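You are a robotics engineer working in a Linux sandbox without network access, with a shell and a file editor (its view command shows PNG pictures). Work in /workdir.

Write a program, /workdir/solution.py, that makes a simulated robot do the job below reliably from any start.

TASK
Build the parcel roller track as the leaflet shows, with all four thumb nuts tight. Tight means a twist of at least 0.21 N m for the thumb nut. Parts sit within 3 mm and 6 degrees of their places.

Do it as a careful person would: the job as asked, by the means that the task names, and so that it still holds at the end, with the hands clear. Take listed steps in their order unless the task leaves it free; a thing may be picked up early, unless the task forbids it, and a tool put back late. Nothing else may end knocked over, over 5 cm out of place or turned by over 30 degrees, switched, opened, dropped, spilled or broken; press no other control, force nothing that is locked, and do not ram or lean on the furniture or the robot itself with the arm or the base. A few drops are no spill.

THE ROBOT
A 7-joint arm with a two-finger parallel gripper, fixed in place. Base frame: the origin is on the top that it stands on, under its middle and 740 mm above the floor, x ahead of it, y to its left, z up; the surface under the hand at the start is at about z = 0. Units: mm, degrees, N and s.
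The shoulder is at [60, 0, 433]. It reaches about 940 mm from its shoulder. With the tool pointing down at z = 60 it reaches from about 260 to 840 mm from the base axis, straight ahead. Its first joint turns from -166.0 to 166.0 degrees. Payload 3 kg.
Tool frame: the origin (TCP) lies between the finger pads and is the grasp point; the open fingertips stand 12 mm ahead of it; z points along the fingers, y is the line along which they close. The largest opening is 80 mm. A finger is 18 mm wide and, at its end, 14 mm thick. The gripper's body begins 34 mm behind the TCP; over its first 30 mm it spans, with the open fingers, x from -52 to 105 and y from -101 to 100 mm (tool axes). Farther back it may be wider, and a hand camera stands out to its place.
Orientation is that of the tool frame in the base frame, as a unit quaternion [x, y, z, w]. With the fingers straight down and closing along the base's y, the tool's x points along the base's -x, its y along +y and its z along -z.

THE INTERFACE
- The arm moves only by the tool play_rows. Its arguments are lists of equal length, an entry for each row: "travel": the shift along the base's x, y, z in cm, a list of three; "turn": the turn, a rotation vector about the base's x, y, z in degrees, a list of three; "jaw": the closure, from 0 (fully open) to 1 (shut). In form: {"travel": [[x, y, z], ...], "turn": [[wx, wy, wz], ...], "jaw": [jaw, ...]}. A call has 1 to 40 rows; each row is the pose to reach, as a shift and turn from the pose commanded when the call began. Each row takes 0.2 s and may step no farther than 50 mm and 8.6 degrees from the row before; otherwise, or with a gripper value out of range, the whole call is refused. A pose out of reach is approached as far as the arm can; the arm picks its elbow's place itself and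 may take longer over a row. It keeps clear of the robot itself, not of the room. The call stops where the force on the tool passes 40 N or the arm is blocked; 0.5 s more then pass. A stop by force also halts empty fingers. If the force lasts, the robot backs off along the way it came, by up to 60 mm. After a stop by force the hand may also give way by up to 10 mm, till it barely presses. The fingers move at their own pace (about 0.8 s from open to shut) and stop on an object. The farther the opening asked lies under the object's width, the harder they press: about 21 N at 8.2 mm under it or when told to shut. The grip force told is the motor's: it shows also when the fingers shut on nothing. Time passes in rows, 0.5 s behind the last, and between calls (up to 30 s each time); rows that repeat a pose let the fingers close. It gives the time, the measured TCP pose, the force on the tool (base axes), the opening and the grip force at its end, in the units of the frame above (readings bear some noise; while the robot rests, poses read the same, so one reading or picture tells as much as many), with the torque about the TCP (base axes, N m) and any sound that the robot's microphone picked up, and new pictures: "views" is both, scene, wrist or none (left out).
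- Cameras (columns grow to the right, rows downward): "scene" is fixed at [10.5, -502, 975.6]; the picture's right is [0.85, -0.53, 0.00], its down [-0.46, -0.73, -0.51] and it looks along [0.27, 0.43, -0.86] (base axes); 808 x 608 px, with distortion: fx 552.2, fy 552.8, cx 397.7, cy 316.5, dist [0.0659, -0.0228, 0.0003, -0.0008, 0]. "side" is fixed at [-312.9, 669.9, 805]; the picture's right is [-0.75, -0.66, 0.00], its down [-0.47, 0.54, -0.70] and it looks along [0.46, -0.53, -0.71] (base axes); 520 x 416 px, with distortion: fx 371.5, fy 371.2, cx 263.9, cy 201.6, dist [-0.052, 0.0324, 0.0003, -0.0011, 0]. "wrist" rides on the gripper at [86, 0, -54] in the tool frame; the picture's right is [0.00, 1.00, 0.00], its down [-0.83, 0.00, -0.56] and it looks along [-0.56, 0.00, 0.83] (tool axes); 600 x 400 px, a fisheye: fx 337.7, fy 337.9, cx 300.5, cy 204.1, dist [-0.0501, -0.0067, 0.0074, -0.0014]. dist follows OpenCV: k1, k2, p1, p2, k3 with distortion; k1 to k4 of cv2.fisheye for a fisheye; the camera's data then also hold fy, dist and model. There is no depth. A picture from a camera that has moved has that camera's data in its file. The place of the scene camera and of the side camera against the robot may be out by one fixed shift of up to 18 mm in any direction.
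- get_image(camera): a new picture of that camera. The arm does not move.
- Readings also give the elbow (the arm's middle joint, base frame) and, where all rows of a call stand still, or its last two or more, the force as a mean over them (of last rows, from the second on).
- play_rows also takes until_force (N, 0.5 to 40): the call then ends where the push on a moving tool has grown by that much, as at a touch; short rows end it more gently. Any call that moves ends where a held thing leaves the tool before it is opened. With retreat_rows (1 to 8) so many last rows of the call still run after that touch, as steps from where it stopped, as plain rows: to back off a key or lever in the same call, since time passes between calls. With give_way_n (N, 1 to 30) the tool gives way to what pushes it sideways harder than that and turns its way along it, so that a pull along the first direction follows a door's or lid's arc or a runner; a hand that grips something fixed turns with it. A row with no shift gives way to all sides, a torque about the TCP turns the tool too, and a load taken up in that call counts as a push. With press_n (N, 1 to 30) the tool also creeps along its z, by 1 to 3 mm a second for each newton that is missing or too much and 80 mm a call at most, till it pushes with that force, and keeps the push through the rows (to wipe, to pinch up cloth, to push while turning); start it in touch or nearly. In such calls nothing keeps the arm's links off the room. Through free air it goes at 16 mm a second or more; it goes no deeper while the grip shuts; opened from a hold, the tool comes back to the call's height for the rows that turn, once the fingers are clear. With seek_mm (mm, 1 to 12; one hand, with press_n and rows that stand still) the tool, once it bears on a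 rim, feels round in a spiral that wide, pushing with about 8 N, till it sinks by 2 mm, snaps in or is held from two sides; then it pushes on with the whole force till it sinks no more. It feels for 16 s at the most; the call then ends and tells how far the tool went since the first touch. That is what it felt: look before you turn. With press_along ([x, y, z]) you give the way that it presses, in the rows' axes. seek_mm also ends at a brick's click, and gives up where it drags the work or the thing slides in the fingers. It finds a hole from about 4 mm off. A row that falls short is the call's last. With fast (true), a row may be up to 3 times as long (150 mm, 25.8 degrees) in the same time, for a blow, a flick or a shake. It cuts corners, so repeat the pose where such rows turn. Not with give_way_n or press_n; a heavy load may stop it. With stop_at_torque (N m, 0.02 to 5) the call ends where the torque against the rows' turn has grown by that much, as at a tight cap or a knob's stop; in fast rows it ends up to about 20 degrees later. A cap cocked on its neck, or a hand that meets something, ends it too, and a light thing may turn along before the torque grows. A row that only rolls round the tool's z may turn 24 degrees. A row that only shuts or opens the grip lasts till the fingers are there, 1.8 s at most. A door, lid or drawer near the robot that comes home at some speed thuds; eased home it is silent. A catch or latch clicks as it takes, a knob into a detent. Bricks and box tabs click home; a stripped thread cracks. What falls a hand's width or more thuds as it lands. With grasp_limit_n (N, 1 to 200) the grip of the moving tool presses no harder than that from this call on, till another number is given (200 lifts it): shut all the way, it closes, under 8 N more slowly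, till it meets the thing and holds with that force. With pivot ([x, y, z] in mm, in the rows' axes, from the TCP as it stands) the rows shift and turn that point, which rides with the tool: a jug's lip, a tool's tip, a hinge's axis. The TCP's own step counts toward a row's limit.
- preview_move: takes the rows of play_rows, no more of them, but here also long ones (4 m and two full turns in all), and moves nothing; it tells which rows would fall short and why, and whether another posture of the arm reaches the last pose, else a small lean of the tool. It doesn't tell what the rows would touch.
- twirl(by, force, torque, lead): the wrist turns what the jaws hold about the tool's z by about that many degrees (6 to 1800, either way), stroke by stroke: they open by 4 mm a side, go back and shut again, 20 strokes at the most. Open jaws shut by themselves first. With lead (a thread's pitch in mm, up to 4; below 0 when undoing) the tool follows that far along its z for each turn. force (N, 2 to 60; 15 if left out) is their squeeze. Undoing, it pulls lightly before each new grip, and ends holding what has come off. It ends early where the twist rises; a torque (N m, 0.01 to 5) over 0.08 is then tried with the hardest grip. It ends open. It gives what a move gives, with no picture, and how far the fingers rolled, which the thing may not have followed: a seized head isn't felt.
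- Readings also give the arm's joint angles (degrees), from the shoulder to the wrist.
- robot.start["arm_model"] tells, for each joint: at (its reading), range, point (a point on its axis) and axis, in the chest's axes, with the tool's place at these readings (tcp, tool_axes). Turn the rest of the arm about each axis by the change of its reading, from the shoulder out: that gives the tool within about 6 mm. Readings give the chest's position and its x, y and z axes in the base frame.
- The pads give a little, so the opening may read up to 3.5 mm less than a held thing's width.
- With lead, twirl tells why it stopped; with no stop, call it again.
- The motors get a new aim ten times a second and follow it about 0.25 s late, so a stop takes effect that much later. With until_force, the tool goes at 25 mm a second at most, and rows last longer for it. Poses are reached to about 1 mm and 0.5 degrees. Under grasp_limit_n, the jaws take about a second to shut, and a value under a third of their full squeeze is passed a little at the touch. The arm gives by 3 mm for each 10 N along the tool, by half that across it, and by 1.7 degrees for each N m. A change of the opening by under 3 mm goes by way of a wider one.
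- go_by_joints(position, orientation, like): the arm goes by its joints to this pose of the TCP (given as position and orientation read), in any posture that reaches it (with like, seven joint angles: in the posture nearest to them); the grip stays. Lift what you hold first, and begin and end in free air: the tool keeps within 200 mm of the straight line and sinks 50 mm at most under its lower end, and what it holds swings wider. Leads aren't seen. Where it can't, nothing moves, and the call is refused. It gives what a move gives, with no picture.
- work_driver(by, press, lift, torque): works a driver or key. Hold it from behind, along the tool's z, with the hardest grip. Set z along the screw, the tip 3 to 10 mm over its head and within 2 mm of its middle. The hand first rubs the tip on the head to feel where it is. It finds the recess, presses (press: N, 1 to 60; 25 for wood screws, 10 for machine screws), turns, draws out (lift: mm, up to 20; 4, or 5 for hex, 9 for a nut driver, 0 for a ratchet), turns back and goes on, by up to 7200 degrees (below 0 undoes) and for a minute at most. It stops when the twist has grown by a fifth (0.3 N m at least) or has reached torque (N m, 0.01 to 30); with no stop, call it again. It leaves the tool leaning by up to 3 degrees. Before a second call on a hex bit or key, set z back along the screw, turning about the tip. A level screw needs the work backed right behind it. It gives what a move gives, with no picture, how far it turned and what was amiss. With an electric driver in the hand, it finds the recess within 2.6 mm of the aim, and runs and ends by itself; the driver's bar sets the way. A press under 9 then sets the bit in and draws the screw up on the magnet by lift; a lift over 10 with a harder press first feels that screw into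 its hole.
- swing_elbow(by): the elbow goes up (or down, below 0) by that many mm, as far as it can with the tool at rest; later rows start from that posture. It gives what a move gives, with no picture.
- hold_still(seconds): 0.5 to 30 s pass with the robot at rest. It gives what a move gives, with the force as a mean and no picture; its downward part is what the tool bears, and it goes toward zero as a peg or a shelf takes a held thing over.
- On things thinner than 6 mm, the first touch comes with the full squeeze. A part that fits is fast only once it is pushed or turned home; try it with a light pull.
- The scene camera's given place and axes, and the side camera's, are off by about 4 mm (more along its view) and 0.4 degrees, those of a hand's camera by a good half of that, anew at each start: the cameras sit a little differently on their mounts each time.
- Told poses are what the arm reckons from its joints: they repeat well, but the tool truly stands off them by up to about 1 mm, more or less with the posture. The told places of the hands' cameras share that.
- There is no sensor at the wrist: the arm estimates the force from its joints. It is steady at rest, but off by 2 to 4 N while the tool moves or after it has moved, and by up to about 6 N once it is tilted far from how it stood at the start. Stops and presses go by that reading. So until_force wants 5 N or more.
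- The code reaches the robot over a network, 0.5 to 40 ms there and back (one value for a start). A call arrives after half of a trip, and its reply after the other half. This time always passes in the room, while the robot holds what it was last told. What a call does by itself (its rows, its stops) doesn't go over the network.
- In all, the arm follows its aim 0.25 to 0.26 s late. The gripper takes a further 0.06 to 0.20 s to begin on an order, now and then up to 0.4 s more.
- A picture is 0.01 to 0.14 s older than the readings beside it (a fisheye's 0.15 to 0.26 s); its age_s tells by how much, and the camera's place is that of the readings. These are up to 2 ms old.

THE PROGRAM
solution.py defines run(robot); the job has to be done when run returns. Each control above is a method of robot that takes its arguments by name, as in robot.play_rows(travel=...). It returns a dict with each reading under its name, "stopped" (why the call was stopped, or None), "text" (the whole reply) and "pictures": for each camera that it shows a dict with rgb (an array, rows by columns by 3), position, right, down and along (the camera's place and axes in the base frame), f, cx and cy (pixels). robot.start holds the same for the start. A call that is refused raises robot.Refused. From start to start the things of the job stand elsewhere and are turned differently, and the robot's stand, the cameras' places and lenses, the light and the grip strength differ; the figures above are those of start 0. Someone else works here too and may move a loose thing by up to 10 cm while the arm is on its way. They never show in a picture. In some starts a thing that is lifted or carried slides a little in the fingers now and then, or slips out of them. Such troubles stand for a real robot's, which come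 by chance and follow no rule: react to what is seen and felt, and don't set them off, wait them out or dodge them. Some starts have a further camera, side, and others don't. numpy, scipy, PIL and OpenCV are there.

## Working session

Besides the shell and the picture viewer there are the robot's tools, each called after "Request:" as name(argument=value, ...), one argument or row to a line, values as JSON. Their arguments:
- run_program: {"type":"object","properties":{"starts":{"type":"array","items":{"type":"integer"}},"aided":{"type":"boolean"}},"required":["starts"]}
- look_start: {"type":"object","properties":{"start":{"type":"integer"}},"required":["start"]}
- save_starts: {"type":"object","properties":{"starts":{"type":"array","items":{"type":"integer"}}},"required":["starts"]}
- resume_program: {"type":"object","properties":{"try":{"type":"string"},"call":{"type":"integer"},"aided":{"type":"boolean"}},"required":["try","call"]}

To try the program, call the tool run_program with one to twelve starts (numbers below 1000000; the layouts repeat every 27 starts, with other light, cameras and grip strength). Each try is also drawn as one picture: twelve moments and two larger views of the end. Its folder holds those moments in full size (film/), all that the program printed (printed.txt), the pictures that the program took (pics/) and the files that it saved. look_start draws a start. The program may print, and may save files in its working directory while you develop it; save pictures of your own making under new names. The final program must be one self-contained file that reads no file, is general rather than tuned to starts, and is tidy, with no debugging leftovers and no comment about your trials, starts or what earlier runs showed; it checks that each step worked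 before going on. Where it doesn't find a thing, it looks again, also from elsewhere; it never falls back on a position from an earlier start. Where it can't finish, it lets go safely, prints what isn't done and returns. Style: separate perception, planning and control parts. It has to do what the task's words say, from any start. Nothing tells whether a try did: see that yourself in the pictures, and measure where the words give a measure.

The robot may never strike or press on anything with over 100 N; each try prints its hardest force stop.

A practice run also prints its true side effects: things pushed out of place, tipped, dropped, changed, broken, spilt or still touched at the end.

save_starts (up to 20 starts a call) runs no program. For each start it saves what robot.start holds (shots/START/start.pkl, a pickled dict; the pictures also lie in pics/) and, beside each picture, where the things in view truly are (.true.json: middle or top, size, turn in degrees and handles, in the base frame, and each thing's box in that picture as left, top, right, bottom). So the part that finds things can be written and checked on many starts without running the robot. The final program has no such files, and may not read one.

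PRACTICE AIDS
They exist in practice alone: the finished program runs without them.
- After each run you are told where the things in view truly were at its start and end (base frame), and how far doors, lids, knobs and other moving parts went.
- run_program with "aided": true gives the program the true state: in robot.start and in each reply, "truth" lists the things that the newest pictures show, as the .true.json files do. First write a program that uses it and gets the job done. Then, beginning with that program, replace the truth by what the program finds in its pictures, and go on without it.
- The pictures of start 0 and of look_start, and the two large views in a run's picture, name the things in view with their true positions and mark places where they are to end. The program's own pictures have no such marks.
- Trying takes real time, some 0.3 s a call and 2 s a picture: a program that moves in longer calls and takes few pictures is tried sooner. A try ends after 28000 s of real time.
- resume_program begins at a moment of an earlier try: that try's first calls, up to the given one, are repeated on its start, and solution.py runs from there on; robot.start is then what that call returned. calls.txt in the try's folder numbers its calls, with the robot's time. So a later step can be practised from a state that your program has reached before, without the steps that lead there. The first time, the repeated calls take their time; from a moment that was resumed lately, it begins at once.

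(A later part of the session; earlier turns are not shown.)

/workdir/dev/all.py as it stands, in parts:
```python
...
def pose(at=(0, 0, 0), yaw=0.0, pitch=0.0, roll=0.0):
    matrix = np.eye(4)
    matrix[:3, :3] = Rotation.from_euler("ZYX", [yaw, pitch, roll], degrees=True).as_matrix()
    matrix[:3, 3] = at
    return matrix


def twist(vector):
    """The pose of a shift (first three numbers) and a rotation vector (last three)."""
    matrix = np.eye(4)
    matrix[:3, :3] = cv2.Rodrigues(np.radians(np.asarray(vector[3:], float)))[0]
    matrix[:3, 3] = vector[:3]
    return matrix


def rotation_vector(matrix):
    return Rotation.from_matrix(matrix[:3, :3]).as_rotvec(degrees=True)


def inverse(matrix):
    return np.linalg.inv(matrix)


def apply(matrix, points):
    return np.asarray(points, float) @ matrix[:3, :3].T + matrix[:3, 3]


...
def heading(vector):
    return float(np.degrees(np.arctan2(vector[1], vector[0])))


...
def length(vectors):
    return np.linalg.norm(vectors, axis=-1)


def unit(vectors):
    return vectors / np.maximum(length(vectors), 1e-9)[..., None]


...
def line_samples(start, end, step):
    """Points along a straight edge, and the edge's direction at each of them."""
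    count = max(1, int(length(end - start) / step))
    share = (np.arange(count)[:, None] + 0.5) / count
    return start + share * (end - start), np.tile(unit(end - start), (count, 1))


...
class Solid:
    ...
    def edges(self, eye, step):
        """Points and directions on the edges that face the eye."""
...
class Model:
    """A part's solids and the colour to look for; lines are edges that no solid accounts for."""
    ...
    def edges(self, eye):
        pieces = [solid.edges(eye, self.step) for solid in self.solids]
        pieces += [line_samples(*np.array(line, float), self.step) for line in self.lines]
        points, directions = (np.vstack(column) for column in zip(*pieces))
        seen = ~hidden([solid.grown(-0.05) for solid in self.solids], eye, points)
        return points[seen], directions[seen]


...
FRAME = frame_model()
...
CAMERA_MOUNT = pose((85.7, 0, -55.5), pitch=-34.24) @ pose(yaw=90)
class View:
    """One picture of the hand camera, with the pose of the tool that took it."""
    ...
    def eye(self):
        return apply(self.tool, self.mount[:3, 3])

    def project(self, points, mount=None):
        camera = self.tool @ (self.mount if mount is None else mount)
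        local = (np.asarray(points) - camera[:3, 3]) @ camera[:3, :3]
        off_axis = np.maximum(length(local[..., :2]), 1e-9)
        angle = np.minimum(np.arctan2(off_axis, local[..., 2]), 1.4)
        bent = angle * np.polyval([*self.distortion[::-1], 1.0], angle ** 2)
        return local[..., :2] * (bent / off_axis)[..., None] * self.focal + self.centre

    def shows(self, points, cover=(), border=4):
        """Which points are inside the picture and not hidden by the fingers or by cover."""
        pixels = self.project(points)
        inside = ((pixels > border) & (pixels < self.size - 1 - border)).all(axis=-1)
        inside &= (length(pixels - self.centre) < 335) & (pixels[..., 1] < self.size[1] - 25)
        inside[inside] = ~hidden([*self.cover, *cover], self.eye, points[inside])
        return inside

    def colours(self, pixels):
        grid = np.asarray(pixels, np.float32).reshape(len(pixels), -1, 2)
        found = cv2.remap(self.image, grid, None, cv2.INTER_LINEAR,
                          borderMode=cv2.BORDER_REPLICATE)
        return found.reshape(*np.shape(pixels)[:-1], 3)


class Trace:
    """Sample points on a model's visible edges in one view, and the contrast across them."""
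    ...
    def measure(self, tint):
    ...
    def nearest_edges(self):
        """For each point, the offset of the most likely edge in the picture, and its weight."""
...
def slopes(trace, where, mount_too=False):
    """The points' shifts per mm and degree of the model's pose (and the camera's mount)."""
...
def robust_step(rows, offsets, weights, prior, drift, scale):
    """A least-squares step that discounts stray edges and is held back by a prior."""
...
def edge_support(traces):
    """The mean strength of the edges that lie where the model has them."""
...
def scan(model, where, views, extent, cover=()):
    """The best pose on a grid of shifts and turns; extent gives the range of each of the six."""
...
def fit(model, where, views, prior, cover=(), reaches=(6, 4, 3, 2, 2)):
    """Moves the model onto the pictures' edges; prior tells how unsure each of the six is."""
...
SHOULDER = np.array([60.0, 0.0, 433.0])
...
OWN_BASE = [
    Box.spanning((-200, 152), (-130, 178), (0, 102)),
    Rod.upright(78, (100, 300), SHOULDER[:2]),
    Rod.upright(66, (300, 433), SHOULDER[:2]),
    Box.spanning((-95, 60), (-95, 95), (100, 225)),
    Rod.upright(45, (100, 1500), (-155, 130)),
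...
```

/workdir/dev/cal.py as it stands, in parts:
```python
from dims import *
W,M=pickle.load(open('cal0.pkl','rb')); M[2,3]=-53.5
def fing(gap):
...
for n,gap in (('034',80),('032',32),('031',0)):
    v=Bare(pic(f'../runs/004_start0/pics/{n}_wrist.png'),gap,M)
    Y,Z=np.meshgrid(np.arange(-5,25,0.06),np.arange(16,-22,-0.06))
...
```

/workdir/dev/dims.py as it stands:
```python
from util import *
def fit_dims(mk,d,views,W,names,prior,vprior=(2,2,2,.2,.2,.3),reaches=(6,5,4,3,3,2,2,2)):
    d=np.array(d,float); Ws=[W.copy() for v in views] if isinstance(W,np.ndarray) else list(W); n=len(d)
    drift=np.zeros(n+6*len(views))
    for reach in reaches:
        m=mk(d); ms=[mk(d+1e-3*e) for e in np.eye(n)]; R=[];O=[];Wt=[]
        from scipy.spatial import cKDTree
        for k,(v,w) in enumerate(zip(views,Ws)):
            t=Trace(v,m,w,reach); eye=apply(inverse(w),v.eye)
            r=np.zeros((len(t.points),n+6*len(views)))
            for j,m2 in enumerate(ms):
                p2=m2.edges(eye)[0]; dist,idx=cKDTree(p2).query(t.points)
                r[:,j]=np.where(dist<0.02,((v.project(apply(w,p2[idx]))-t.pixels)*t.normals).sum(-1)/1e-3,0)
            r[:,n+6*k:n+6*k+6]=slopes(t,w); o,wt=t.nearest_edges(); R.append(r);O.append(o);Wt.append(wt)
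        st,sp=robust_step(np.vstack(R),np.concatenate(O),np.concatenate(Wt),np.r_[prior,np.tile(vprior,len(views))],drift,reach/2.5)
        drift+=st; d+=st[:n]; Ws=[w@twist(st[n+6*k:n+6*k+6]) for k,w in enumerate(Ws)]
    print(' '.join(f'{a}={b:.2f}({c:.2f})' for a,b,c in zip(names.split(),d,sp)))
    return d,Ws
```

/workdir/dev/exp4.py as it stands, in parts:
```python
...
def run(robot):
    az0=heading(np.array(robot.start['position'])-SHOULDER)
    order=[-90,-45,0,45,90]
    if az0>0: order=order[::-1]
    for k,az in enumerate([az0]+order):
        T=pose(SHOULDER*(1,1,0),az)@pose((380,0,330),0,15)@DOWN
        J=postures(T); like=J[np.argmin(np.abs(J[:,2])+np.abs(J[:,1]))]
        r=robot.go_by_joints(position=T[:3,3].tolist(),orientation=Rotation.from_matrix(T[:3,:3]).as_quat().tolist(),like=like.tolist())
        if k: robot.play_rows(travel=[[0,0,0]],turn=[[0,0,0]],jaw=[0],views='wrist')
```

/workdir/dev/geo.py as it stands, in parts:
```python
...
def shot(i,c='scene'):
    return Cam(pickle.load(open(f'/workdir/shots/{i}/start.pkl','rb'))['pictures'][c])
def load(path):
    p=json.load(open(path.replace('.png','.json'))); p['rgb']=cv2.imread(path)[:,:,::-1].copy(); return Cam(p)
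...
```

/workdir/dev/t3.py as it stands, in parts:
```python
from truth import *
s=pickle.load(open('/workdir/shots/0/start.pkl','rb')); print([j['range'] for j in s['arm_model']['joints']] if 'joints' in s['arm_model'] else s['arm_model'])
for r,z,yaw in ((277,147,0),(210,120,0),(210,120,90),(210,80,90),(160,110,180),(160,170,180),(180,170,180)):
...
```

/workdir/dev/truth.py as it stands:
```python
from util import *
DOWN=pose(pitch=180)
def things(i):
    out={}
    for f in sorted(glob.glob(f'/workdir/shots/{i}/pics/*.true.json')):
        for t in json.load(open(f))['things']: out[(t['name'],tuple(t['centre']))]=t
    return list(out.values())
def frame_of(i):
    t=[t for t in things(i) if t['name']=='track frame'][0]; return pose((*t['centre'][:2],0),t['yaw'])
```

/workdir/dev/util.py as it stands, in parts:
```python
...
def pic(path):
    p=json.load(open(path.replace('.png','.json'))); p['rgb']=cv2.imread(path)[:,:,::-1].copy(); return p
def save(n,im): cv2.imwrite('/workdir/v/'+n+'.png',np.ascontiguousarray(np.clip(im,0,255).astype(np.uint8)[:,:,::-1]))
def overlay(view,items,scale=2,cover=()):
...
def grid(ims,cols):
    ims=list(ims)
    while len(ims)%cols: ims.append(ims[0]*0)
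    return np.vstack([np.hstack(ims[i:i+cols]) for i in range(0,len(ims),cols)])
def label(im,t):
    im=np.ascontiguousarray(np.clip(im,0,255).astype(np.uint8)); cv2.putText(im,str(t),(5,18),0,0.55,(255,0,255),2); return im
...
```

Request:
run_program(
  starts=[44,46,47,50,51,53],
)

```text
start 44: the program ran to its end; ended at 16 s after 11 calls; force stops 0; side effects: none; picture: runs/012_start44/film.png
truly, at the start (base frame, mm): track frame middle [285.0, 214.0, 45.0], turned 92.0 degrees; steel roller middle [67.0, 543.0, 15.0], turned 69.0 degrees; steel roller middle [260.0, 500.0, 23.0], turned 0.0 degrees; steel roller middle [540.0, 509.0, 19.0], turned 99.0 degrees; brake roller middle [410.0, 500.0, 23.0], turned 0.0 degrees; steel roller middle [360.0, 500.0, 23.0], turned 0.0 degrees; brake roller middle [483.0, 657.0, 15.0], turned 104.0 degrees; end stop middle [285.0, 640.0, 33.0], turned -90.0 degrees; keeper bar middle [318.0, -47.0, 20.0], turned 0.0 degrees; guide rail middle [320.0, -126.0, 24.0], turned 0.0 degrees; keeper bar middle [320.0, -84.0, 20.0], turned 0.0 degrees; guide rail middle [320.0, -168.0, 24.0], turned 0.0 degrees; spacer middle [245.0, -351.0, 10.0], turned 91.0 degrees; spacer middle [591.0, -175.0, 10.0], turned 98.0 degrees; spacer middle [106.0, -280.0, 10.0], turned 82.0 degrees; spacer middle [246.0, -235.0, 18.0], turned -90.0 degrees
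truly, at the end (base frame, mm): track frame middle [285.0, 214.0, 45.0], turned 92.0 degrees; steel roller middle [67.0, 543.0, 15.0], turned 69.0 degrees; steel roller middle [260.0, 500.0, 23.0], turned 0.0 degrees; steel roller middle [540.0, 509.0, 19.0], turned 99.0 degrees; brake roller middle [410.0, 500.0, 23.0], turned 0.0 degrees; steel roller middle [360.0, 500.0, 23.0], turned 0.0 degrees; brake roller middle [483.0, 657.0, 15.0], turned 104.0 degrees; end stop middle [285.0, 640.0, 33.0], turned -90.0 degrees; keeper bar middle [318.0, -47.0, 20.0], turned 0.0 degrees; guide rail middle [320.0, -126.0, 24.0], turned 0.0 degrees; keeper bar middle [320.0, -84.0, 20.0], turned 0.0 degrees; guide rail middle [320.0, -168.0, 24.0], turned 0.0 degrees; spacer middle [245.0, -351.0, 10.0], turned 91.0 degrees; spacer middle [591.0, -175.0, 10.0], turned 98.0 degrees; spacer middle [106.0, -280.0, 10.0], turned 82.0 degrees; spacer middle [246.0, -235.0, 18.0], turned -90.0 degrees

start 46: the program ran to its end; ended at 15 s after 11 calls; force stops 0; side effects: none; picture: runs/012_start46/film.png
truly, at the start (base frame, mm): track frame middle [356.0, 258.0, 45.0], turned -85.0 degrees; steel roller middle [76.0, 566.0, 15.0], turned 2.0 degrees; steel roller middle [214.0, 419.0, 15.0], turned -173.0 degrees; steel roller middle [310.0, 550.0, 23.0], turned 0.0 degrees; steel roller middle [360.0, 550.0, 23.0], turned 0.0 degrees; brake roller middle [460.0, 550.0, 23.0], turned 0.0 degrees; steel roller middle [410.0, 550.0, 23.0], turned 0.0 degrees; brake roller middle [610.0, 555.0, 15.0], turned -5.0 degrees; end stop middle [335.0, 690.0, 33.0], turned -90.0 degrees; keeper bar middle [370.0, 8.0, 20.0], turned 0.0 degrees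; guide rail middle [370.0, -76.0, 24.0], turned 0.0 degrees; keeper bar middle [370.0, -34.0, 20.0], turned 0.0 degrees; guide rail middle [370.0, -118.0, 24.0], turned 0.0 degrees; spacer middle [283.0, -288.0, 10.0], turned -33.0 degrees; spacer middle [597.0, -108.0, 10.0], turned 178.0 degrees; spacer middle [576.0, -293.0, 10.0], turned -116.0 degrees
truly, at the end (base frame, mm): track frame middle [356.0, 258.0, 45.0], turned -85.0 degrees; steel roller middle [76.0, 566.0, 15.0], turned 2.0 degrees; steel roller middle [214.0, 419.0, 15.0], turned -173.0 degrees; steel roller middle [310.0, 550.0, 23.0], turned 0.0 degrees; steel roller middle [360.0, 550.0, 23.0], turned 0.0 degrees; brake roller middle [460.0, 550.0, 23.0], turned 0.0 degrees; steel roller middle [410.0, 550.0, 23.0], turned 0.0 degrees; brake roller middle [610.0, 555.0, 15.0], turned -5.0 degrees; end stop middle [335.0, 690.0, 33.0], turned -90.0 degrees; keeper bar middle [370.0, 8.0, 20.0], turned 0.0 degrees; guide rail middle [370.0, -76.0, 24.0], turned 0.0 degrees; keeper bar middle [370.0, -34.0, 20.0], turned 0.0 degrees; guide rail middle [370.0, -118.0, 24.0], turned 0.0 degrees; spacer middle [283.0, -288.0, 10.0], turned -33.0 degrees; spacer middle [597.0, -108.0, 10.0], turned 178.0 degrees; spacer middle [576.0, -293.0, 10.0], turned -116.0 degrees

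start 47: the program ran to its end; ended at 16 s after 11 calls; force stops 0; side effects: none; picture: runs/012_start47/film.png
truly, at the start (base frame, mm): track frame middle [380.0, -40.0, 45.0], turned -132.0 degrees; steel roller middle [537.0, 240.0, 23.0], turned -45.0 degrees; steel roller middle [256.0, 173.0, 15.0], turned -24.0 degrees; steel roller middle [415.0, 259.0, 15.0], turned -44.0 degrees; steel roller middle [870.0, 201.0, 15.0], turned 32.0 degrees; brake roller middle [714.0, 63.0, 23.0], turned -45.0 degrees; steel roller middle [824.0, -34.0, 15.0], turned -174.0 degrees; brake roller middle [750.0, 28.0, 23.0], turned -45.0 degrees; end stop middle [725.0, 251.0, 33.0], turned -135.0 degrees; keeper bar middle [267.0, -256.0, 20.0], turned -45.0 degrees; guide rail middle [207.0, -321.0, 24.0], turned -45.0 degrees; keeper bar middle [237.0, -285.0, 20.0], turned -46.0 degrees; guide rail middle [173.0, -353.0, 24.0], turned -47.0 degrees; spacer middle [-48.0, -247.0, 10.0], turned 89.0 degrees; spacer middle [121.0, -510.0, 10.0], turned 156.0 degrees; spacer middle [165.0, -555.0, 10.0], turned -43.0 degrees
truly, at the end (base frame, mm): track frame middle [380.0, -40.0, 45.0], turned -132.0 degrees; steel roller middle [537.0, 240.0, 23.0], turned -45.0 degrees; steel roller middle [256.0, 173.0, 15.0], turned -24.0 degrees; steel roller middle [415.0, 259.0, 15.0], turned -44.0 degrees; steel roller middle [870.0, 201.0, 15.0], turned 32.0 degrees; brake roller middle [714.0, 63.0, 23.0], turned -45.0 degrees; steel roller middle [824.0, -34.0, 15.0], turned -174.0 degrees; brake roller middle [750.0, 28.0, 23.0], turned -45.0 degrees; end stop middle [725.0, 251.0, 33.0], turned -135.0 degrees; keeper bar middle [267.0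, -256.0, 20.0], turned -45.0 degrees; guide rail middle [207.0, -321.0, 24.0], turned -45.0 degrees; keeper bar middle [237.0, -285.0, 20.0], turned -46.0 degrees; guide rail middle [173.0, -353.0, 24.0], turned -47.0 degrees; spacer middle [-48.0, -247.0, 10.0], turned 89.0 degrees; spacer middle [121.0, -510.0, 10.0], turned 156.0 degrees; spacer middle [165.0, -555.0, 10.0], turned -43.0 degrees

start 50: the program ran to its end; ended at 16 s after 11 calls; force stops 0; side effects: none; picture: runs/012_start50/film.png
truly, at the start (base frame, mm): track frame middle [302.0, 268.0, 45.0], turned -88.0 degrees; steel roller middle [-12.0, 644.0, 15.0], turned -33.0 degrees; steel roller middle [109.0, 540.0, 15.0], turned 18.0 degrees; steel roller middle [260.0, 600.0, 23.0], turned 0.0 degrees; steel roller middle [310.0, 600.0, 23.0], turned 0.0 degrees; brake roller middle [410.0, 600.0, 23.0], turned 0.0 degrees; steel roller middle [360.0, 600.0, 23.0], turned 0.0 degrees; brake roller middle [547.0, 594.0, 19.0], turned -86.0 degrees; end stop middle [285.0, 740.0, 33.0], turned -90.0 degrees; keeper bar middle [320.0, 58.0, 20.0], turned 0.0 degrees; guide rail middle [319.0, -27.0, 24.0], turned 0.0 degrees; keeper bar middle [320.0, 16.0, 20.0], turned 0.0 degrees; guide rail middle [362.0, -140.0, 14.0], turned -178.0 degrees; spacer middle [216.0, -221.0, 8.0], turned -7.0 degrees; spacer middle [273.0, -248.0, 10.0], turned 166.0 degrees; spacer middle [339.0, -270.0, 10.0], turned -61.0 degrees
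truly, at the end (base frame, mm): track frame middle [302.0, 268.0, 45.0], turned -88.0 degrees; steel roller middle [-12.0, 644.0, 15.0], turned -33.0 degrees; steel roller middle [109.0, 540.0, 15.0], turned 18.0 degrees; steel roller middle [260.0, 600.0, 23.0], turned 0.0 degrees; steel roller middle [310.0, 600.0, 23.0], turned 0.0 degrees; brake roller middle [410.0, 600.0, 23.0], turned 0.0 degrees; steel roller middle [360.0, 600.0, 23.0], turned 0.0 degrees; brake roller middle [547.0, 594.0, 19.0], turned -86.0 degrees; end stop middle [285.0, 740.0, 33.0], turned -90.0 degrees; keeper bar middle [320.0, 58.0, 20.0], turned 0.0 degrees; guide rail middle [319.0, -27.0, 24.0], turned 0.0 degrees; keeper bar middle [320.0, 16.0, 20.0], turned 0.0 degrees; guide rail middle [362.0, -140.0, 14.0], turned -178.0 degrees; spacer middle [216.0, -221.0, 8.0], turned -7.0 degrees; spacer middle [273.0, -248.0, 10.0], turned 166.0 degrees; spacer middle [339.0, -270.0, 10.0], turned -61.0 degrees

start 51: the program ran to its end; ended at 15 s after 11 calls; force stops 0; side effects: none; picture: runs/012_start51/film.png
truly, at the start (base frame, mm): track frame middle [339.0, 345.0, 45.0], turned -86.0 degrees; steel roller middle [89.0, 594.0, 15.0], turned 109.0 degrees; steel roller middle [122.0, 404.0, 15.0], turned 172.0 degrees; steel roller middle [310.0, 650.0, 23.0], turned 0.0 degrees; steel roller middle [360.0, 650.0, 23.0], turned 0.0 degrees; brake roller middle [460.0, 650.0, 23.0], turned 0.0 degrees; steel roller middle [410.0, 650.0, 23.0], turned 0.0 degrees; brake roller middle [550.0, 656.0, 15.0], turned -1.0 degrees; end stop middle [335.0, 790.0, 33.0], turned -90.0 degrees; keeper bar middle [370.0, 108.0, 20.0], turned 0.0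 degrees; guide rail middle [374.0, 15.0, 24.0], turned 0.0 degrees; keeper bar middle [366.0, 57.0, 20.0], turned -2.0 degrees; guide rail middle [432.0, -29.0, 24.0], turned 3.0 degrees; spacer middle [241.0, -225.0, 10.0], turned -54.0 degrees; spacer middle [299.0, -190.0, 10.0], turned -96.0 degrees; spacer middle [259.0, -144.0, 18.0], turned 42.0 degrees
truly, at the end (base frame, mm): track frame middle [339.0, 345.0, 45.0], turned -86.0 degrees; steel roller middle [89.0, 594.0, 15.0], turned 109.0 degrees; steel roller middle [122.0, 404.0, 15.0], turned 172.0 degrees; steel roller middle [310.0, 650.0, 23.0], turned 0.0 degrees; steel roller middle [360.0, 650.0, 23.0], turned 0.0 degrees; brake roller middle [460.0, 650.0, 23.0], turned 0.0 degrees; steel roller middle [410.0, 650.0, 23.0], turned 0.0 degrees; brake roller middle [550.0, 656.0, 15.0], turned -1.0 degrees; end stop middle [335.0, 790.0, 33.0], turned -90.0 degrees; keeper bar middle [370.0, 108.0, 20.0], turned 0.0 degrees; guide rail middle [374.0, 15.0, 24.0], turned 0.0 degrees; keeper bar middle [366.0, 57.0, 20.0], turned -2.0 degrees; guide rail middle [432.0, -29.0, 24.0], turned 3.0 degrees; spacer middle [241.0, -225.0, 10.0], turned -54.0 degrees; spacer middle [299.0, -190.0, 10.0], turned -96.0 degrees; spacer middle [259.0, -144.0, 18.0], turned 42.0 degrees

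start 53: the program ran to its end; ended at 15 s after 11 calls; force stops 0; side effects: none; picture: runs/012_start53/film.png
truly, at the start (base frame, mm): track frame middle [333.0, 36.0, 45.0], turned -88.0 degrees; steel roller middle [210.0, 350.0, 23.0], turned 0.0 degrees; steel roller middle [260.0, 350.0, 23.0], turned 0.0 degrees; steel roller middle [310.0, 350.0, 23.0], turned 0.0 degrees; steel roller middle [360.0, 350.0, 23.0], turned 0.0 degrees; brake roller middle [460.0, 350.0, 23.0], turned 0.0 degrees; steel roller middle [34.0, 314.0, 15.0], turned 15.0 degrees; brake roller middle [615.0, 370.0, 15.0], turned 22.0 degrees; end stop middle [335.0, 490.0, 33.0], turned -90.0 degrees; keeper bar middle [370.0, -192.0, 20.0], turned 0.0 degrees; guide rail middle [370.0, -276.0, 24.0], turned 0.0 degrees; keeper bar middle [370.0, -234.0, 20.0], turned 0.0 degrees; guide rail middle [411.0, -347.0, 15.0], turned 0.0 degrees; spacer middle [108.0, -450.0, 10.0], turned -80.0 degrees; spacer middle [290.0, -519.0, 10.0], turned 35.0 degrees; spacer middle [498.0, -388.0, 10.0], turned 74.0 degrees
truly, at the end (base frame, mm): track frame middle [333.0, 36.0, 45.0], turned -88.0 degrees; steel roller middle [210.0, 350.0, 23.0], turned 0.0 degrees; steel roller middle [260.0, 350.0, 23.0], turned 0.0 degrees; steel roller middle [310.0, 350.0, 23.0], turned 0.0 degrees; steel roller middle [360.0, 350.0, 23.0], turned 0.0 degrees; brake roller middle [460.0, 350.0, 23.0], turned 0.0 degrees; steel roller middle [34.0, 314.0, 15.0], turned 15.0 degrees; brake roller middle [615.0, 370.0, 15.0], turned 22.0 degrees; end stop middle [335.0, 490.0, 33.0], turned -90.0 degrees; keeper bar middle [370.0, -192.0, 20.0], turned 0.0 degrees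; guide rail middle [370.0, -276.0, 24.0], turned 0.0 degrees; keeper bar middle [370.0, -234.0, 20.0], turned 0.0 degrees; guide rail middle [411.0, -347.0, 15.0], turned 0.0 degrees; spacer middle [108.0, -450.0, 10.0], turned -80.0 degrees; spacer middle [290.0, -519.0, 10.0], turned 35.0 degrees; spacer middle [498.0, -388.0, 10.0], turned 74.0 degrees
```

```bash
cd /workdir
cd dev; cat >> truth.py <<'EOF'
RUNS={int(d.split('start')[-1]):d for d in sorted(glob.glob('/workdir/runs/01[12]_start*')+glob.glob('/workdir/runs/005_*'))}
def ring(n):
    return [View(pic(f),80) for f in sorted(glob.glob(RUNS[n]+'/pics/*_wrist.png'))[1:]]
EOF
cat > t4.py <<'EOF'
from truth import *
ims=[]
for n in sorted(RUNS):
    vs=ring(n); out=[]
    F=frame_of(n%27)
    for v in vs:
        P=apply(v.tool,np.array([(9,s*(40+y),z) for s in (-1,1) for y,z in ((11,0),(11,4),(11,-4))]))
        c=v.colours(v.project(P)).mean(0); out.append(c)
    out=np.array(out); c=out.mean(0)
    P=apply(F,np.array([(x,y,0) for x in (-100,-80,-60,60,80,100) for y in (-20,0,20)],float))
    t=np.vstack([v.colours(v.project(P))[v.shows(P)] for v in vs if v.shows(P).any()]); t=np.median(t,0)
    print(n,'finger',out[:,1].round(),(c/c[1]).round(3),'table',t.round(),(t/t[1]).round(3),'ratio',(t/t[1]/c*c[1]).round(3))
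    ims.append(label(cv2.resize(vs[3 if n%2 else 1].image,None,fx=.6,fy=.6,interpolation=cv2.INTER_AREA),n))
save('a',grid(ims,5))
EOF
python3 t4.py
```

```text
1 finger [137. 122. 118. 127. 146.] [0.95 1.   1.07] table [153. 153. 148.] [1.   1.   0.97] ratio [1.05 1.   0.9 ]
13 finger [229. 202. 215. 184. 204.] [1.   1.   0.99] table [160. 151. 135.] [1.06 1.   0.89] ratio [1.06 1.   0.9 ]
27 finger [110. 102. 108. 103. 106.] [1.01 1.   1.01] table [176. 166. 152.] [1.06 1.   0.92] ratio [1.05 1.   0.9 ]
29 finger [120. 122. 120. 131. 133.] [1.04 1.   0.94] table [143. 132. 112.] [1.08 1.   0.85] ratio [1.04 1.   0.9 ]
30 finger [184. 165. 184. 193. 189.] [1.03 1.   0.97] table [212. 197. 172.] [1.08 1.   0.87] ratio [1.05 1.   0.9 ]
31 finger [129.  89. 103.  87.  82.] [1.07 1.   0.99] table [160. 137. 118.] [1.17 1.   0.86] ratio [1.09 1.   0.87]
32 finger [135.  93.  95. 106.  69.] [1.05 1.   0.95] table [145. 130. 110.] [1.12 1.   0.85] ratio [1.06 1.   0.89]
34 finger [136. 130. 121. 105. 111.] [1.05 1.   0.98] table [170. 152. 130.] [1.12 1.   0.86] ratio [1.06 1.   0.88]
35 finger [226. 161. 176. 163. 144.] [1.06 1.   0.99] table [231. 206. 181.] [1.12 1.   0.88] ratio [1.06 1.   0.89]
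38 finger [148. 116. 124. 135. 192.] [1.05 1.   0.94] table [188. 169. 142.] [1.11 1.   0.84] ratio [1.06 1.   0.89]
39 finger [124. 129.  98. 116.  89.] [1.06 1.   1.  ] table [161. 148. 135.] [1.09 1.   0.91] ratio [1.03 1.   0.91]
44 finger [169. 157. 136. 150. 135.] [1.05 1.   0.98] table [161. 146. 127.] [1.11 1.   0.88] ratio [1.05 1.   0.89]
46 finger [170. 191. 199. 183. 145.] [1.03 1.   1.01] table [141. 128. 115.] [1.1 1.  0.9] ratio [1.07 1.   0.89]
47 finger [194. 201. 198. 240. 255.] [1.04 1.   0.99] table [166. 148. 129.] [1.12 1.   0.87] ratio [1.08 1.   0.88]
50 finger [127. 121. 114. 111.  89.] [0.98 1.   0.99] table [151. 145. 127.] [1.04 1.   0.88] ratio [1.07 1.   0.88]
51 finger [ 89.  92. 107. 110.  71.] [1.01 1.   1.01] table [104.  99.  89.] [1.05 1.   0.9 ] ratio [1.04 1.   0.89]
53 finger [153. 174. 144. 168. 188.] [1.01 1.   0.96] table [163. 155. 138.] [1.05 1.   0.89] ratio [1.04 1.   0.92]
```

View /workdir/v/a.png

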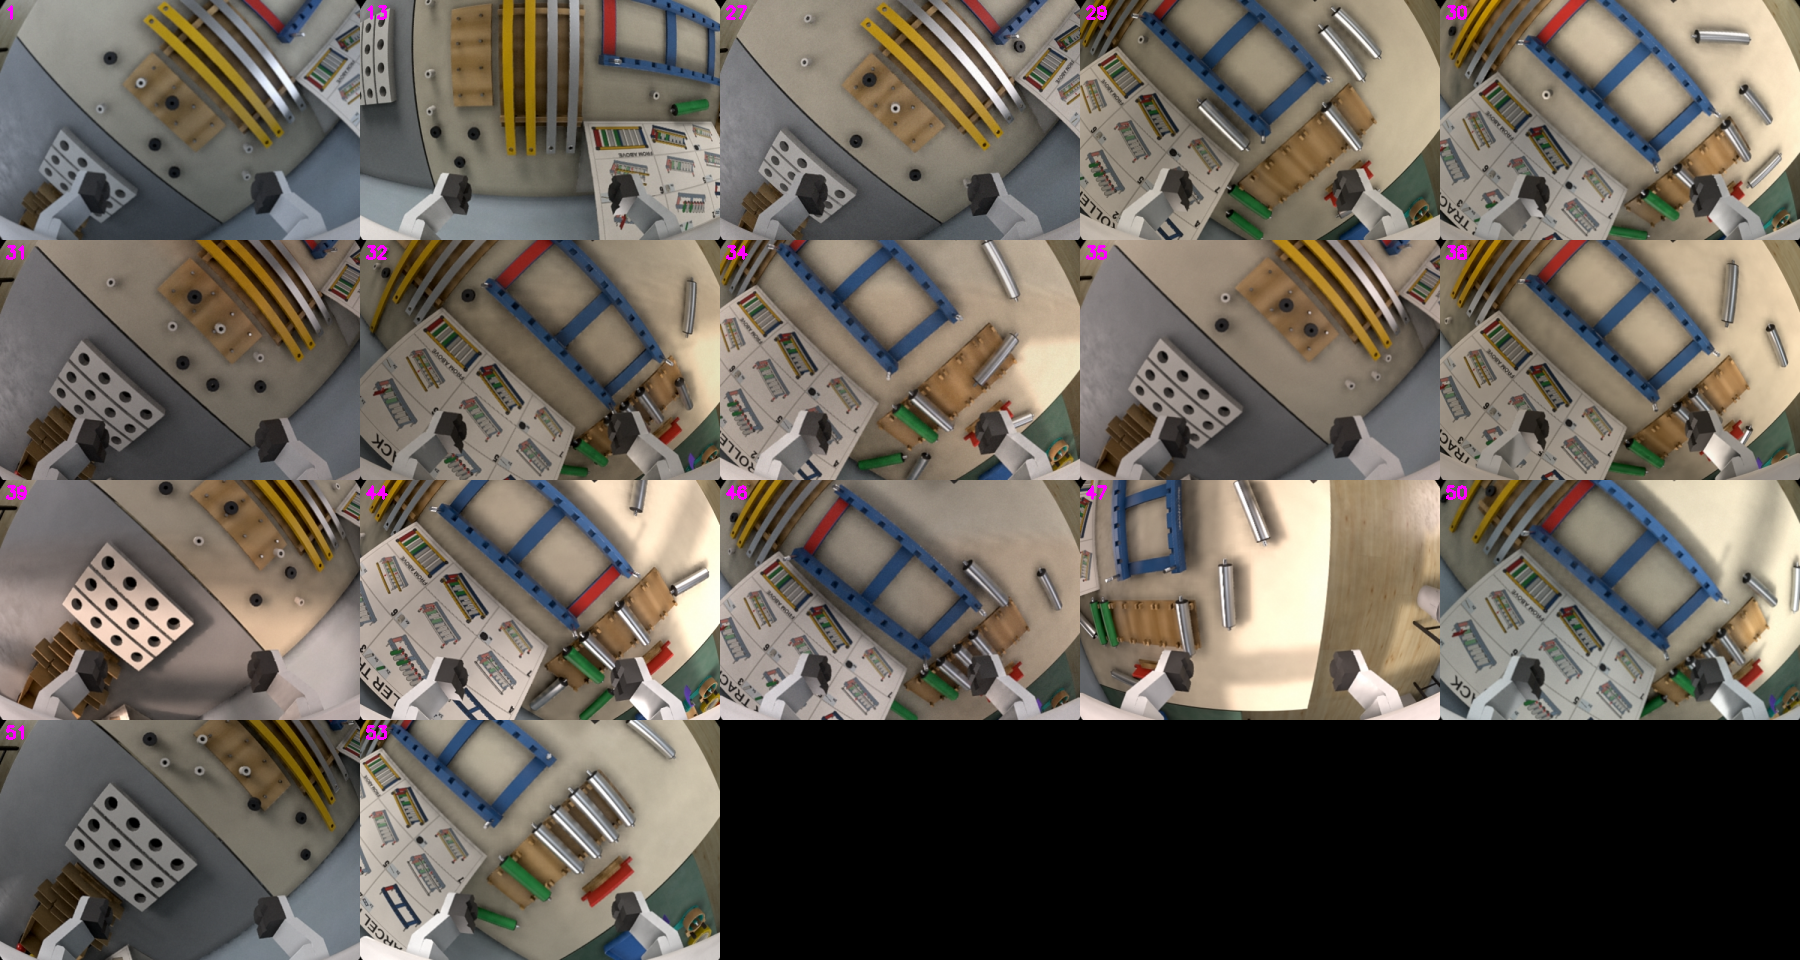

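```bash
cd /workdir/dev; cat > src/35_charts.py <<'EOF'
# ======================================================================================
# Perception: charts of the table, and matching outlines on them
# ======================================================================================

def edge_field(colours):
    """Each pixel's edge strength (0 to 1), as a vector at twice the angle of its gradient."""
    levels = cv2.GaussianBlur(np.log(colours + 12), (0, 0), 0.8)
    across, down = (cv2.Sobel(levels, cv2.CV_32F, *order, scale=1 / 8) for order in ((1, 0), (0, 1)))
    vectors = np.stack([(across ** 2 - down ** 2).sum(axis=-1), 2 * (across * down).sum(axis=-1)], -1)
    return vectors / ((across ** 2 + down ** 2).sum(axis=-1, keepdims=True) + 0.003)


class Chart:
    """A grid of cells on a level plane; its columns run along the origin's x, its rows along y."""

    def __init__(self, origin, half, cell):
        self.origin, self.cell = origin, cell
        x, y = np.meshgrid(*[np.arange(-size, size + 0.01, cell) for size in half])
        self.points = apply(origin, np.stack([x, y, np.zeros_like(x)], axis=-1))

    def mosaic(self, views, measure, cover=()):
        """The mean of measure(colours) over the views, the near and steep ones counting most.

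        It also tells which cells any view shows.
        """
        size = self.points.shape[1::-1]
        total, weights = 0.0, np.zeros(size[::-1], np.float32)
        for view in views:
            coarse = self.points[1::3, 1::3]
            rays = coarse - view.eye
            weight = view.shows(coarse, cover) * (100 * np.abs(rays[..., 2]) / length(rays) ** 2) ** 4
            weight = cv2.resize(weight.astype(np.float32), size, interpolation=cv2.INTER_NEAREST)
            weight = cv2.erode(weight, np.ones((3, 3), np.uint8))
            if weight.any():
                values = measure(view.colours(view.project(self.points)))
                total = total + np.atleast_3d(values) * weight[..., None]
                weights += weight
        return total / np.maximum(weights, 1e-12)[..., None], weights > 0

    def matches(self, layers, template, reach, yaws, count=1, spacing=0.0):
        """The best (score, pose) pairs of a template(x, y, yaw), which gives a kernel per layer."""
        cells = int(reach / self.cell) + 1
        x, y = np.meshgrid(*[np.arange(-cells, cells + 1) * self.cell] * 2)
        best, best_yaw = np.full(layers.shape[:2], -np.inf), np.zeros(layers.shape[:2])
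        planes = cv2.split(np.float32(layers))
        for yaw in yaws:
            cos, sin = np.cos(np.radians(yaw)), np.sin(np.radians(yaw))
            kernels = template(cos * x + sin * y, cos * y - sin * x, yaw)
            score = sum(cv2.filter2D(plane, -1, np.float32(kernel), borderType=cv2.BORDER_CONSTANT)
                        for plane, kernel in zip(planes, kernels))
            best_yaw[score > best] = yaw
            best = np.maximum(best, score)
        peaks = np.argwhere(best == ndimage.maximum_filter(best, 1 + 2 * int(1 + spacing / self.cell)))
        peaks = sorted(map(tuple, peaks), key=lambda peak: -best[peak])[:count]
        return [(float(best[peak]), pose(self.points[peak], heading(self.origin[:3, 0]) + best_yaw[peak]))
                for peak in peaks]


def mean_over(region):
    return region / max(region.sum(), 1e-9)


def oblong(x, y, half_length, half_width):
    return (np.abs(x) <= half_length) & (np.abs(y) <= half_width)


def outline_template(half_length, half_width, blur):
    """A rectangle's four sides, to be matched on an edge field."""
    def template(x, y, yaw):
        ends = np.exp(-((np.abs(x) - half_length) / blur) ** 2) * (np.abs(y) < half_width)
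        sides = np.exp(-((np.abs(y) - half_width) / blur) ** 2) * (np.abs(x) < half_length)
        kernel = (ends - sides) / (ends + sides).sum()
        return kernel * np.cos(np.radians(2 * yaw)), kernel * np.sin(np.radians(2 * yaw))
    return template


def sweep(model, poses, views):
    """The one of many poses at which the model's lines lie best on the pictures' edges."""
    points, directions = (np.vstack(column) for column in zip(
        *[line_samples(*np.array(line, float), 40) for line in model.lines]))
    places, ahead = (np.einsum("nij,pj->npi", poses[:, :3, :3], spots) + poses[:, None, :3, 3]
                     for spots in (points, points + directions))
    score = np.zeros(len(poses))
    for view in views:
        strengths = cv2.GaussianBlur(edge_field(view.image), (0, 0), 2.5)
        pixels = view.project(places)
        tangents = unit(view.project(ahead) - pixels)
        found = cv2.remap(strengths, np.float32(pixels), None, cv2.INTER_LINEAR)
        score -= (found[..., 0] * (tangents[..., 0] ** 2 - tangents[..., 1] ** 2)
                  + found[..., 1] * 2 * tangents[..., 0] * tangents[..., 1]).sum(axis=1)
    return poses[score.argmax()]


EOF
cat > t5.py <<'EOF'
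from truth import *
import time
def rect(*c): return [(c[i],c[(i+1)%4]) for i in range(4)]
TABLE=Model('table',[],None,12,rect((-390,-600,0),(390,-600,0),(390,600,0),(-390,600,0)))
LEAF=Model('leaflet',[],None,8,rect((0,-210,0),(148.5,-210,257.2),(148.5,210,257.2),(0,210,0)))
ims=[];out={}
for n in sorted(RUNS):
    vs=ring(n); t0=time.time()
    ch=Chart(pose((300,0,0)),(760,1000),8)
    f,seen=ch.mosaic(vs,edge_field,OWN_BASE)
    (s,T),(s2,_)=ch.matches(f,outline_template(390,600,7),730,np.arange(-90,90,1.5),2,40)
    if (T[:3,3]-SHOULDER)@T[:3,0]<0: T=T@pose(yaw=180)
    T=scan(TABLE,T,vs,np.array((10,10,0,0,0,1.2)),OWN_BASE); ft=fit(TABLE,T,vs,(8,8,0,0,0,1),OWN_BASE); T=ft.where
    t1=time.time()
    P=np.array([pose((x,y,0),a) for x in np.arange(110,270,7) for y in np.arange(-300,300,9) for a in np.arange(-8,8.1,2)])
    L=sweep(LEAF,T@P,vs); t2=time.time()
    L=scan(LEAF,L,vs,np.array((6,6,0,0,2,1.5))); fl=fit(LEAF,L,vs,(5,5,2,0,2,1)); L=fl.where
    d=inverse(T)@L
    print(n,round(s,2),round(s2,2),T[:2,3].round(1),round(heading(T[:3,0]),1),round(ft.support,2),'leaf',d[:3,3].round(1),rotation_vector(d).round(1),round(fl.support,2),round(t1-t0,1),round(t2-t1,1))
    out[n]=(T,L)
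    if n in (27,47,53): ims+= [overlay(v,[(TABLE,T),(LEAF,L)],1) for v in vs[1:4]]
save('a',grid(ims,3)); pickle.dump(out,open('rooms.pkl','wb'))
EOF
python3 t5.py
```

```text
1 0.54 0.33 [284.5 144.1] 0.1 0.48 leaf [203.7   1.7   2.7] [-0.  -0.8 -0.3] 0.47 1.0 0.8
13 0.46 0.3 [448.3  39.5] -45.0 0.38 leaf [200.9   0.3   3. ] [0.  0.3 0.3] 0.54 0.9 0.7
27 0.54 0.33 [288.9 143.6] 0.2 0.51 leaf [196.6   0.5   3.1] [ 0.  -0.6 -0.4] 0.43 0.9 0.8
29 0.54 0.3 [285.1 145.7] 0.4 0.45 leaf [199.   -0.6   5.1] [ 0.  -0.4 -0.4] 0.54 0.9 0.8
30 0.48 0.32 [285.6 243.3] -0.0 0.44 leaf [201.    0.1   3. ] [ 0.  -1.4  0.2] 0.48 1.0 0.7
31 0.43 0.29 [281.4 238.8] 0.3 0.45 leaf [192.3   9.8   5.8] [ 0.  -1.9  2.2] 0.51 0.9 0.7
32 0.42 0.31 [236.8 294.3] -0.0 0.41 leaf [199.4  -0.4   8.9] [0.  0.1 0.2] 0.52 0.9 0.7
34 0.52 0.3 [284.7 147.2] 0.2 0.43 leaf [199.3  -0.9   7.7] [ 0.  -0.5 -0.3] 0.51 0.9 0.7
35 0.49 0.32 [287. 240.] -0.1 0.46 leaf [199.8   3.5   2.4] [-0.  -1.5  0.2] 0.42 1.0 0.8
38 0.48 0.32 [295.5 241.8] 0.4 0.43 leaf [192.6  -1.9  -1. ] [-0.  -0.8 -0.5] 0.52 0.9 0.7
39 0.43 0.29 [289.7 342.6] -0.1 0.41 leaf [195.3  -0.9   3.1] [-0.  -0.1  0.2] 0.49 0.9 0.7
44 0.41 0.27 [233.8 191.2] -0.3 0.38 leaf [204.3   2.9  10.8] [-0.   0.1  0.3] 0.65 0.9 0.7
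46 0.49 0.33 [286.4 243. ] -0.3 0.44 leaf [204.3   1.9   1.4] [-0.  -0.8  0.1] 0.58 1.0 0.8
47 0.49 0.31 [378.  -29.7] -45.0 0.52 leaf [199.2  -1.7   3.6] [ 0.   0.1 -0. ] 0.7 0.9 0.7
50 0.41 0.34 [233.9 293. ] -0.4 0.29 leaf [202.5   1.2   5. ] [ 0.  -1.7  0.4] 0.44 0.9 0.7
51 0.42 0.32 [281.2 346. ] -0.1 0.39 leaf [212.2   8.    2.1] [-0.1 -1.8  0.4] 0.46 0.9 0.7
53 0.61 0.33 [286.1  42. ] 0.2 0.52 leaf [202.    2.9   0.8] [ 0.  -0.7 -0. ] 0.65 0.9 0.8
```

View /workdir/v/a.png

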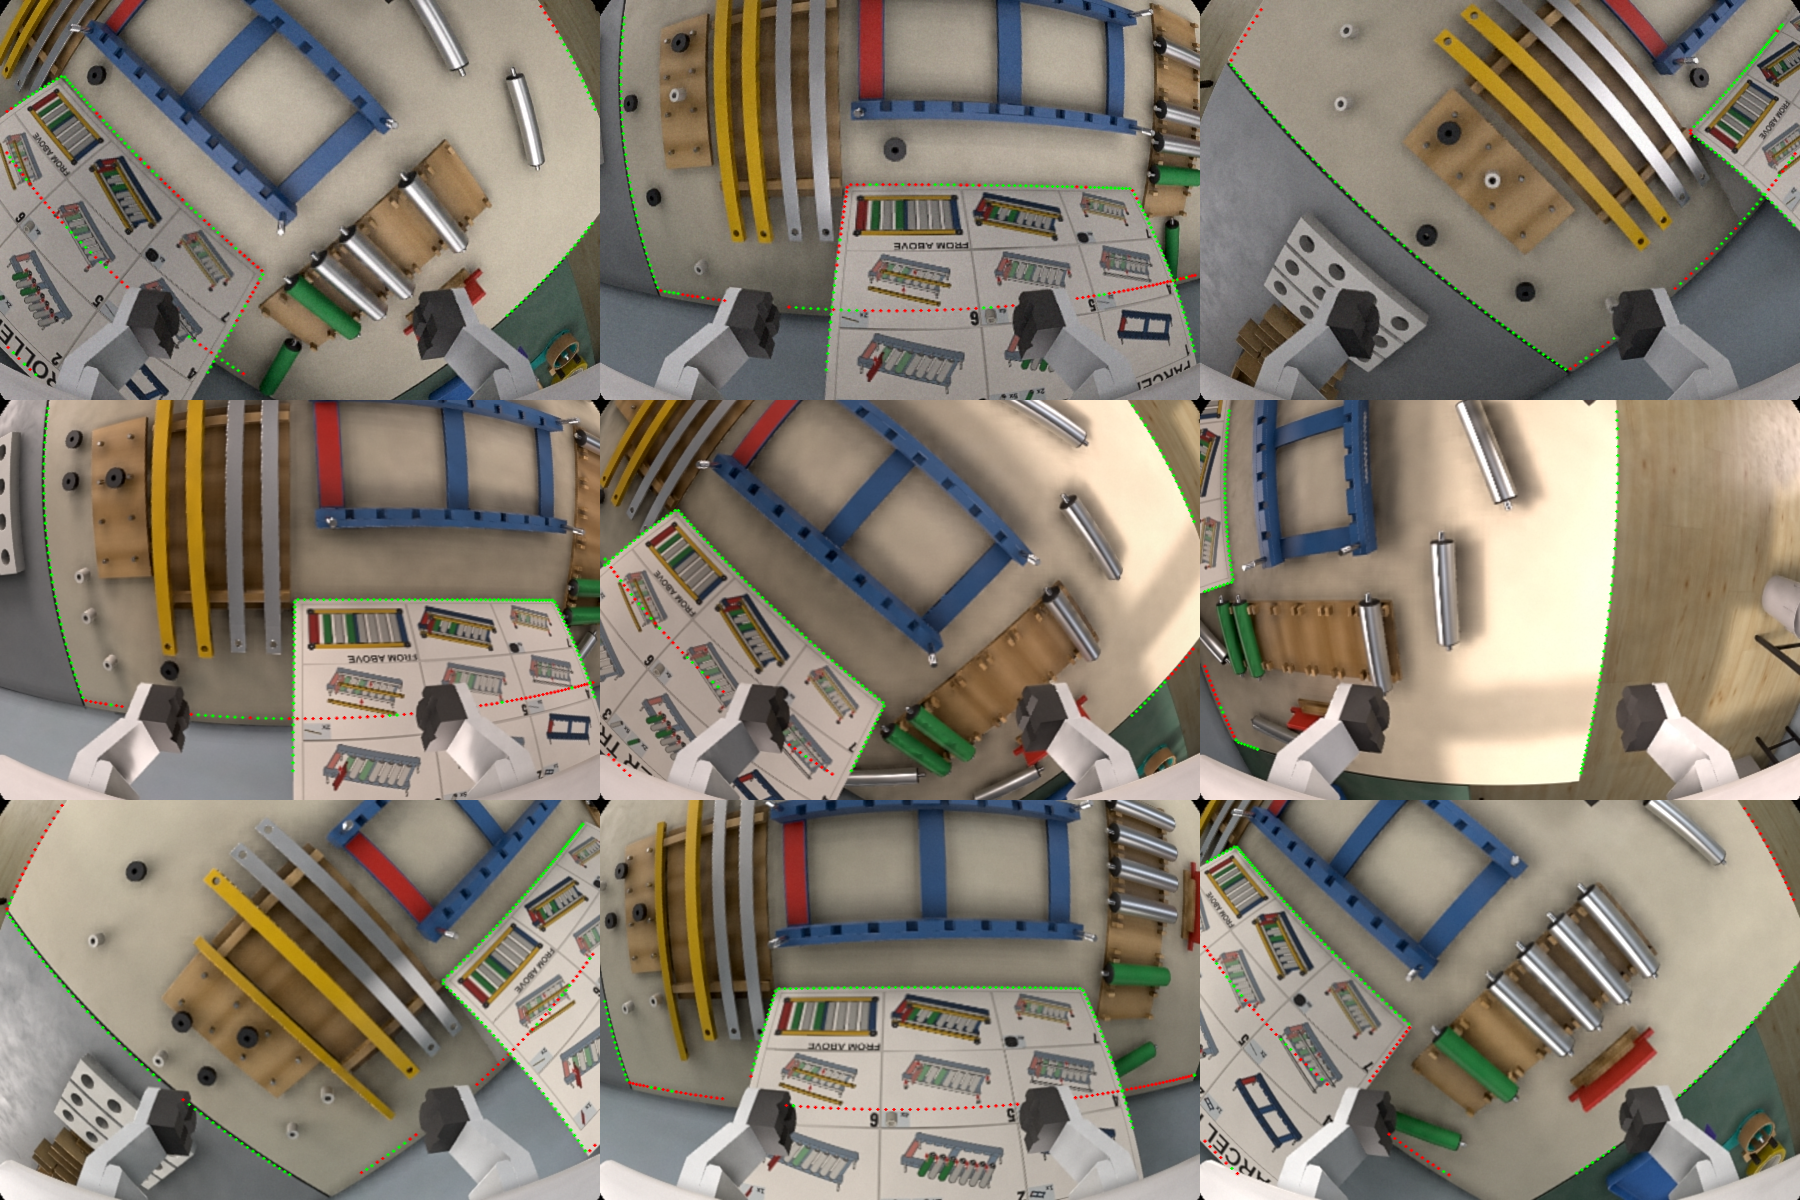

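```bash
cd /workdir/dev; cat > t6.py <<'EOF'
from truth import *
from dims import fit_dims
def views_of(d,names=None):
    return [View(pic(f),80) for f in sorted(glob.glob(f'/workdir/runs/{d}/pics/*_wrist.png')) if names is None or f.split('/')[-1][:3] in names]
def bundle(vs,F,M,fprior=(3,3,.3,.03,.03,1),mprior=(3,3,3,.5,.5,.5),reaches=(8,6,4,3,3,2,2)):
    drift=np.zeros(12)
    for reach in reaches:
        for v in vs: v.mount=M
        ts=[Trace(v,FRAME,F,reach) for v in vs]; ts=[t for t in ts if len(t.points)]
        rows=np.vstack([slopes(t,F,True) for t in ts]); o,w=(np.concatenate(c) for c in zip(*[t.nearest_edges() for t in ts]))
        st,sp=robust_step(rows,o,w,np.r_[fprior,mprior],drift,reach/2.5); drift+=st; F=F@twist(st[:6]); M=M@twist(st[6:])
    for v in vs: v.mount=M
    return F,M,sp,edge_support([Trace(v,FRAME,F,2) for v in vs])
def mdesc(M): return M[:3,3].round(2),rotation_vector(M@inverse(CAMERA_MOUNT)).round(2)
if __name__=='__main__':
    W,M=pickle.load(open('cal0.pkl','rb')); print('cal0',mdesc(M))
    vs=views_of('004_start0','002 003 005 006 007 010 011 012 016 017 019 021 023'.split())+views_of('003_start0','015 016 018'.split())
    F,M,sp,s=bundle(vs,pose((315,135,0),-90),M); print(F[:3,3],heading(F[:3,0]),mdesc(M),sp,s)
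    for v in vs:
        f=fit(FRAME,F,[v],(2,2,2,.5,.5,.5)); d=inverse(F)@f.where; print(round(heading(-v.tool[:3,0])),v.tool[:3,3].round(),(f.where[:3,3]-F[:3,3]).round(1),rotation_vector(f.where@inverse(F)).round(2),round(f.support,2))
    pickle.dump((F,M),open('cal0b.pkl','wb'))
    r=json.load(open('/workdir/runs/004_start0/pics/000_wrist.json')); print(View(pic('/workdir/runs/004_start0/pics/000_wrist.png'),80).tool[:3,3], pickle.load(open('/workdir/shots/0/start.pkl','rb'))['position'])
    for i in range(1,12):
        s=pickle.load(open(f'/workdir/shots/{i}/start.pkl','rb')); v=View(s['pictures']['wrist'],80); Rq=np.eye(4); Rq[:3,:3]=Rotation.from_quat(s['orientation']).as_matrix()
        print(i,v.tool[:3,3]-s['position'],rotation_vector(v.tool@inverse(Rq)))
EOF
python3 t6.py
```

```text
cal0 (array([ 85.11,   0.5 , -52.  ]), array([-0.07,  0.19,  0.28]))
[313.53 134.65   0.31] -90.20272785390112 (array([ 86.34,  -0.18, -53.58]), array([-0.23, -0.23,  0.15])) [0.02 0.02 0.15 0.02 0.01 0.01 0.06 0.1  0.13 0.02 0.01 0.01] 0.5341180559261343
0 [404. 306. 124.] [ 0.2 -0.3 -0.1] [-0.1  -0.09 -0.04] 0.64
0 [407. 240. 109.] [ 0.1 -0.1  0.1] [ 0.04 -0.19  0.02] 0.57
0 [407. 135. 109.] [-0.3  0.2 -0.2] [ 0.06 -0.11  0.08] 0.6
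0 [407.  20. 109.] [ 0.  -0.   0.3] [-0.05 -0.01  0.04] 0.53
0 [403. -35. 124.] [-0.2  0.6  0.2] [ 0.33 -0.09  0.17] 0.6
-90 [394. -45. 123.] [-0.  -0.2 -0.7] [-0.1   0.18 -0.04] 0.53
-90 [315. -31. 136.] [-0.2 -0.1 -0.4] [-0.02  0.16 -0.01] 0.55
-90 [314.  99. 136.] [-0.  -0.1 -0.2] [-0.08  0.11  0.01] 0.55
90 [394. 316. 123.] [ 0.8  1.6 -0.6] [0.04 0.23 0.12] 0.6
90 [314. 301. 136.] [ 0.2  0.2 -0.5] [0.1  0.11 0.03] 0.59
90 [314. 152. 136.] [ 0.1  0.8 -0.2] [0.26 0.15 0.12] 0.61
180 [257. 135. 143.] [ 0.4 -0.3  0.1] [-0.08  0.13 -0.04] 0.57
-180 [256. 260. 143.] [ 0.1 -0.3 -0.3] [-0.08  0.26 -0.06] 0.57
0 [295. 135. 271.] [-0.2 -0.6 -0.1] [ 0.11 -0.08  0.04] 0.63
0 [368. 301. 152.] [ 0.2 -0.1 -0.6] [-0.02 -0.08  0.01] 0.63
0 [368. -30. 153.] [-0.1 -0.   0.2] [ 0.03 -0.03 -0.01] 0.59
[358.18 424.7  284.48] [358.8, 424.7, 284.5]
1 [ 0.5  -0.44  0.  ] [-0.03 -0.    0.01]
2 [ 0.72 -0.14 -0.16] [ 0.02 -0.03 -0.  ]
3 [ 0.75 -0.09 -0.28] [-0.15  0.06  0.02]
4 [-0.21  0.41 -0.12] [-0.06 -0.1   0.  ]
5 [-0.14  0.43 -0.21] [ 0.1  -0.06  0.1 ]
6 [ 0.73 -0.21 -0.01] [ 0.04  0.07 -0.02]
7 [ 0.12  0.6  -0.48] [ 0.03 -0.04 -0.06]
8 [ 0.71 -0.08 -0.24] [ 0.05 -0.02 -0.02]
9 [-0.44 -0.01 -0.41] [0.08 0.03 0.07]
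10 [-0.63  0.2  -0.25] [-0.07  0.03 -0.01]
11 [-0.59  0.16  0.16] [-0.08  0.09 -0.04]
```

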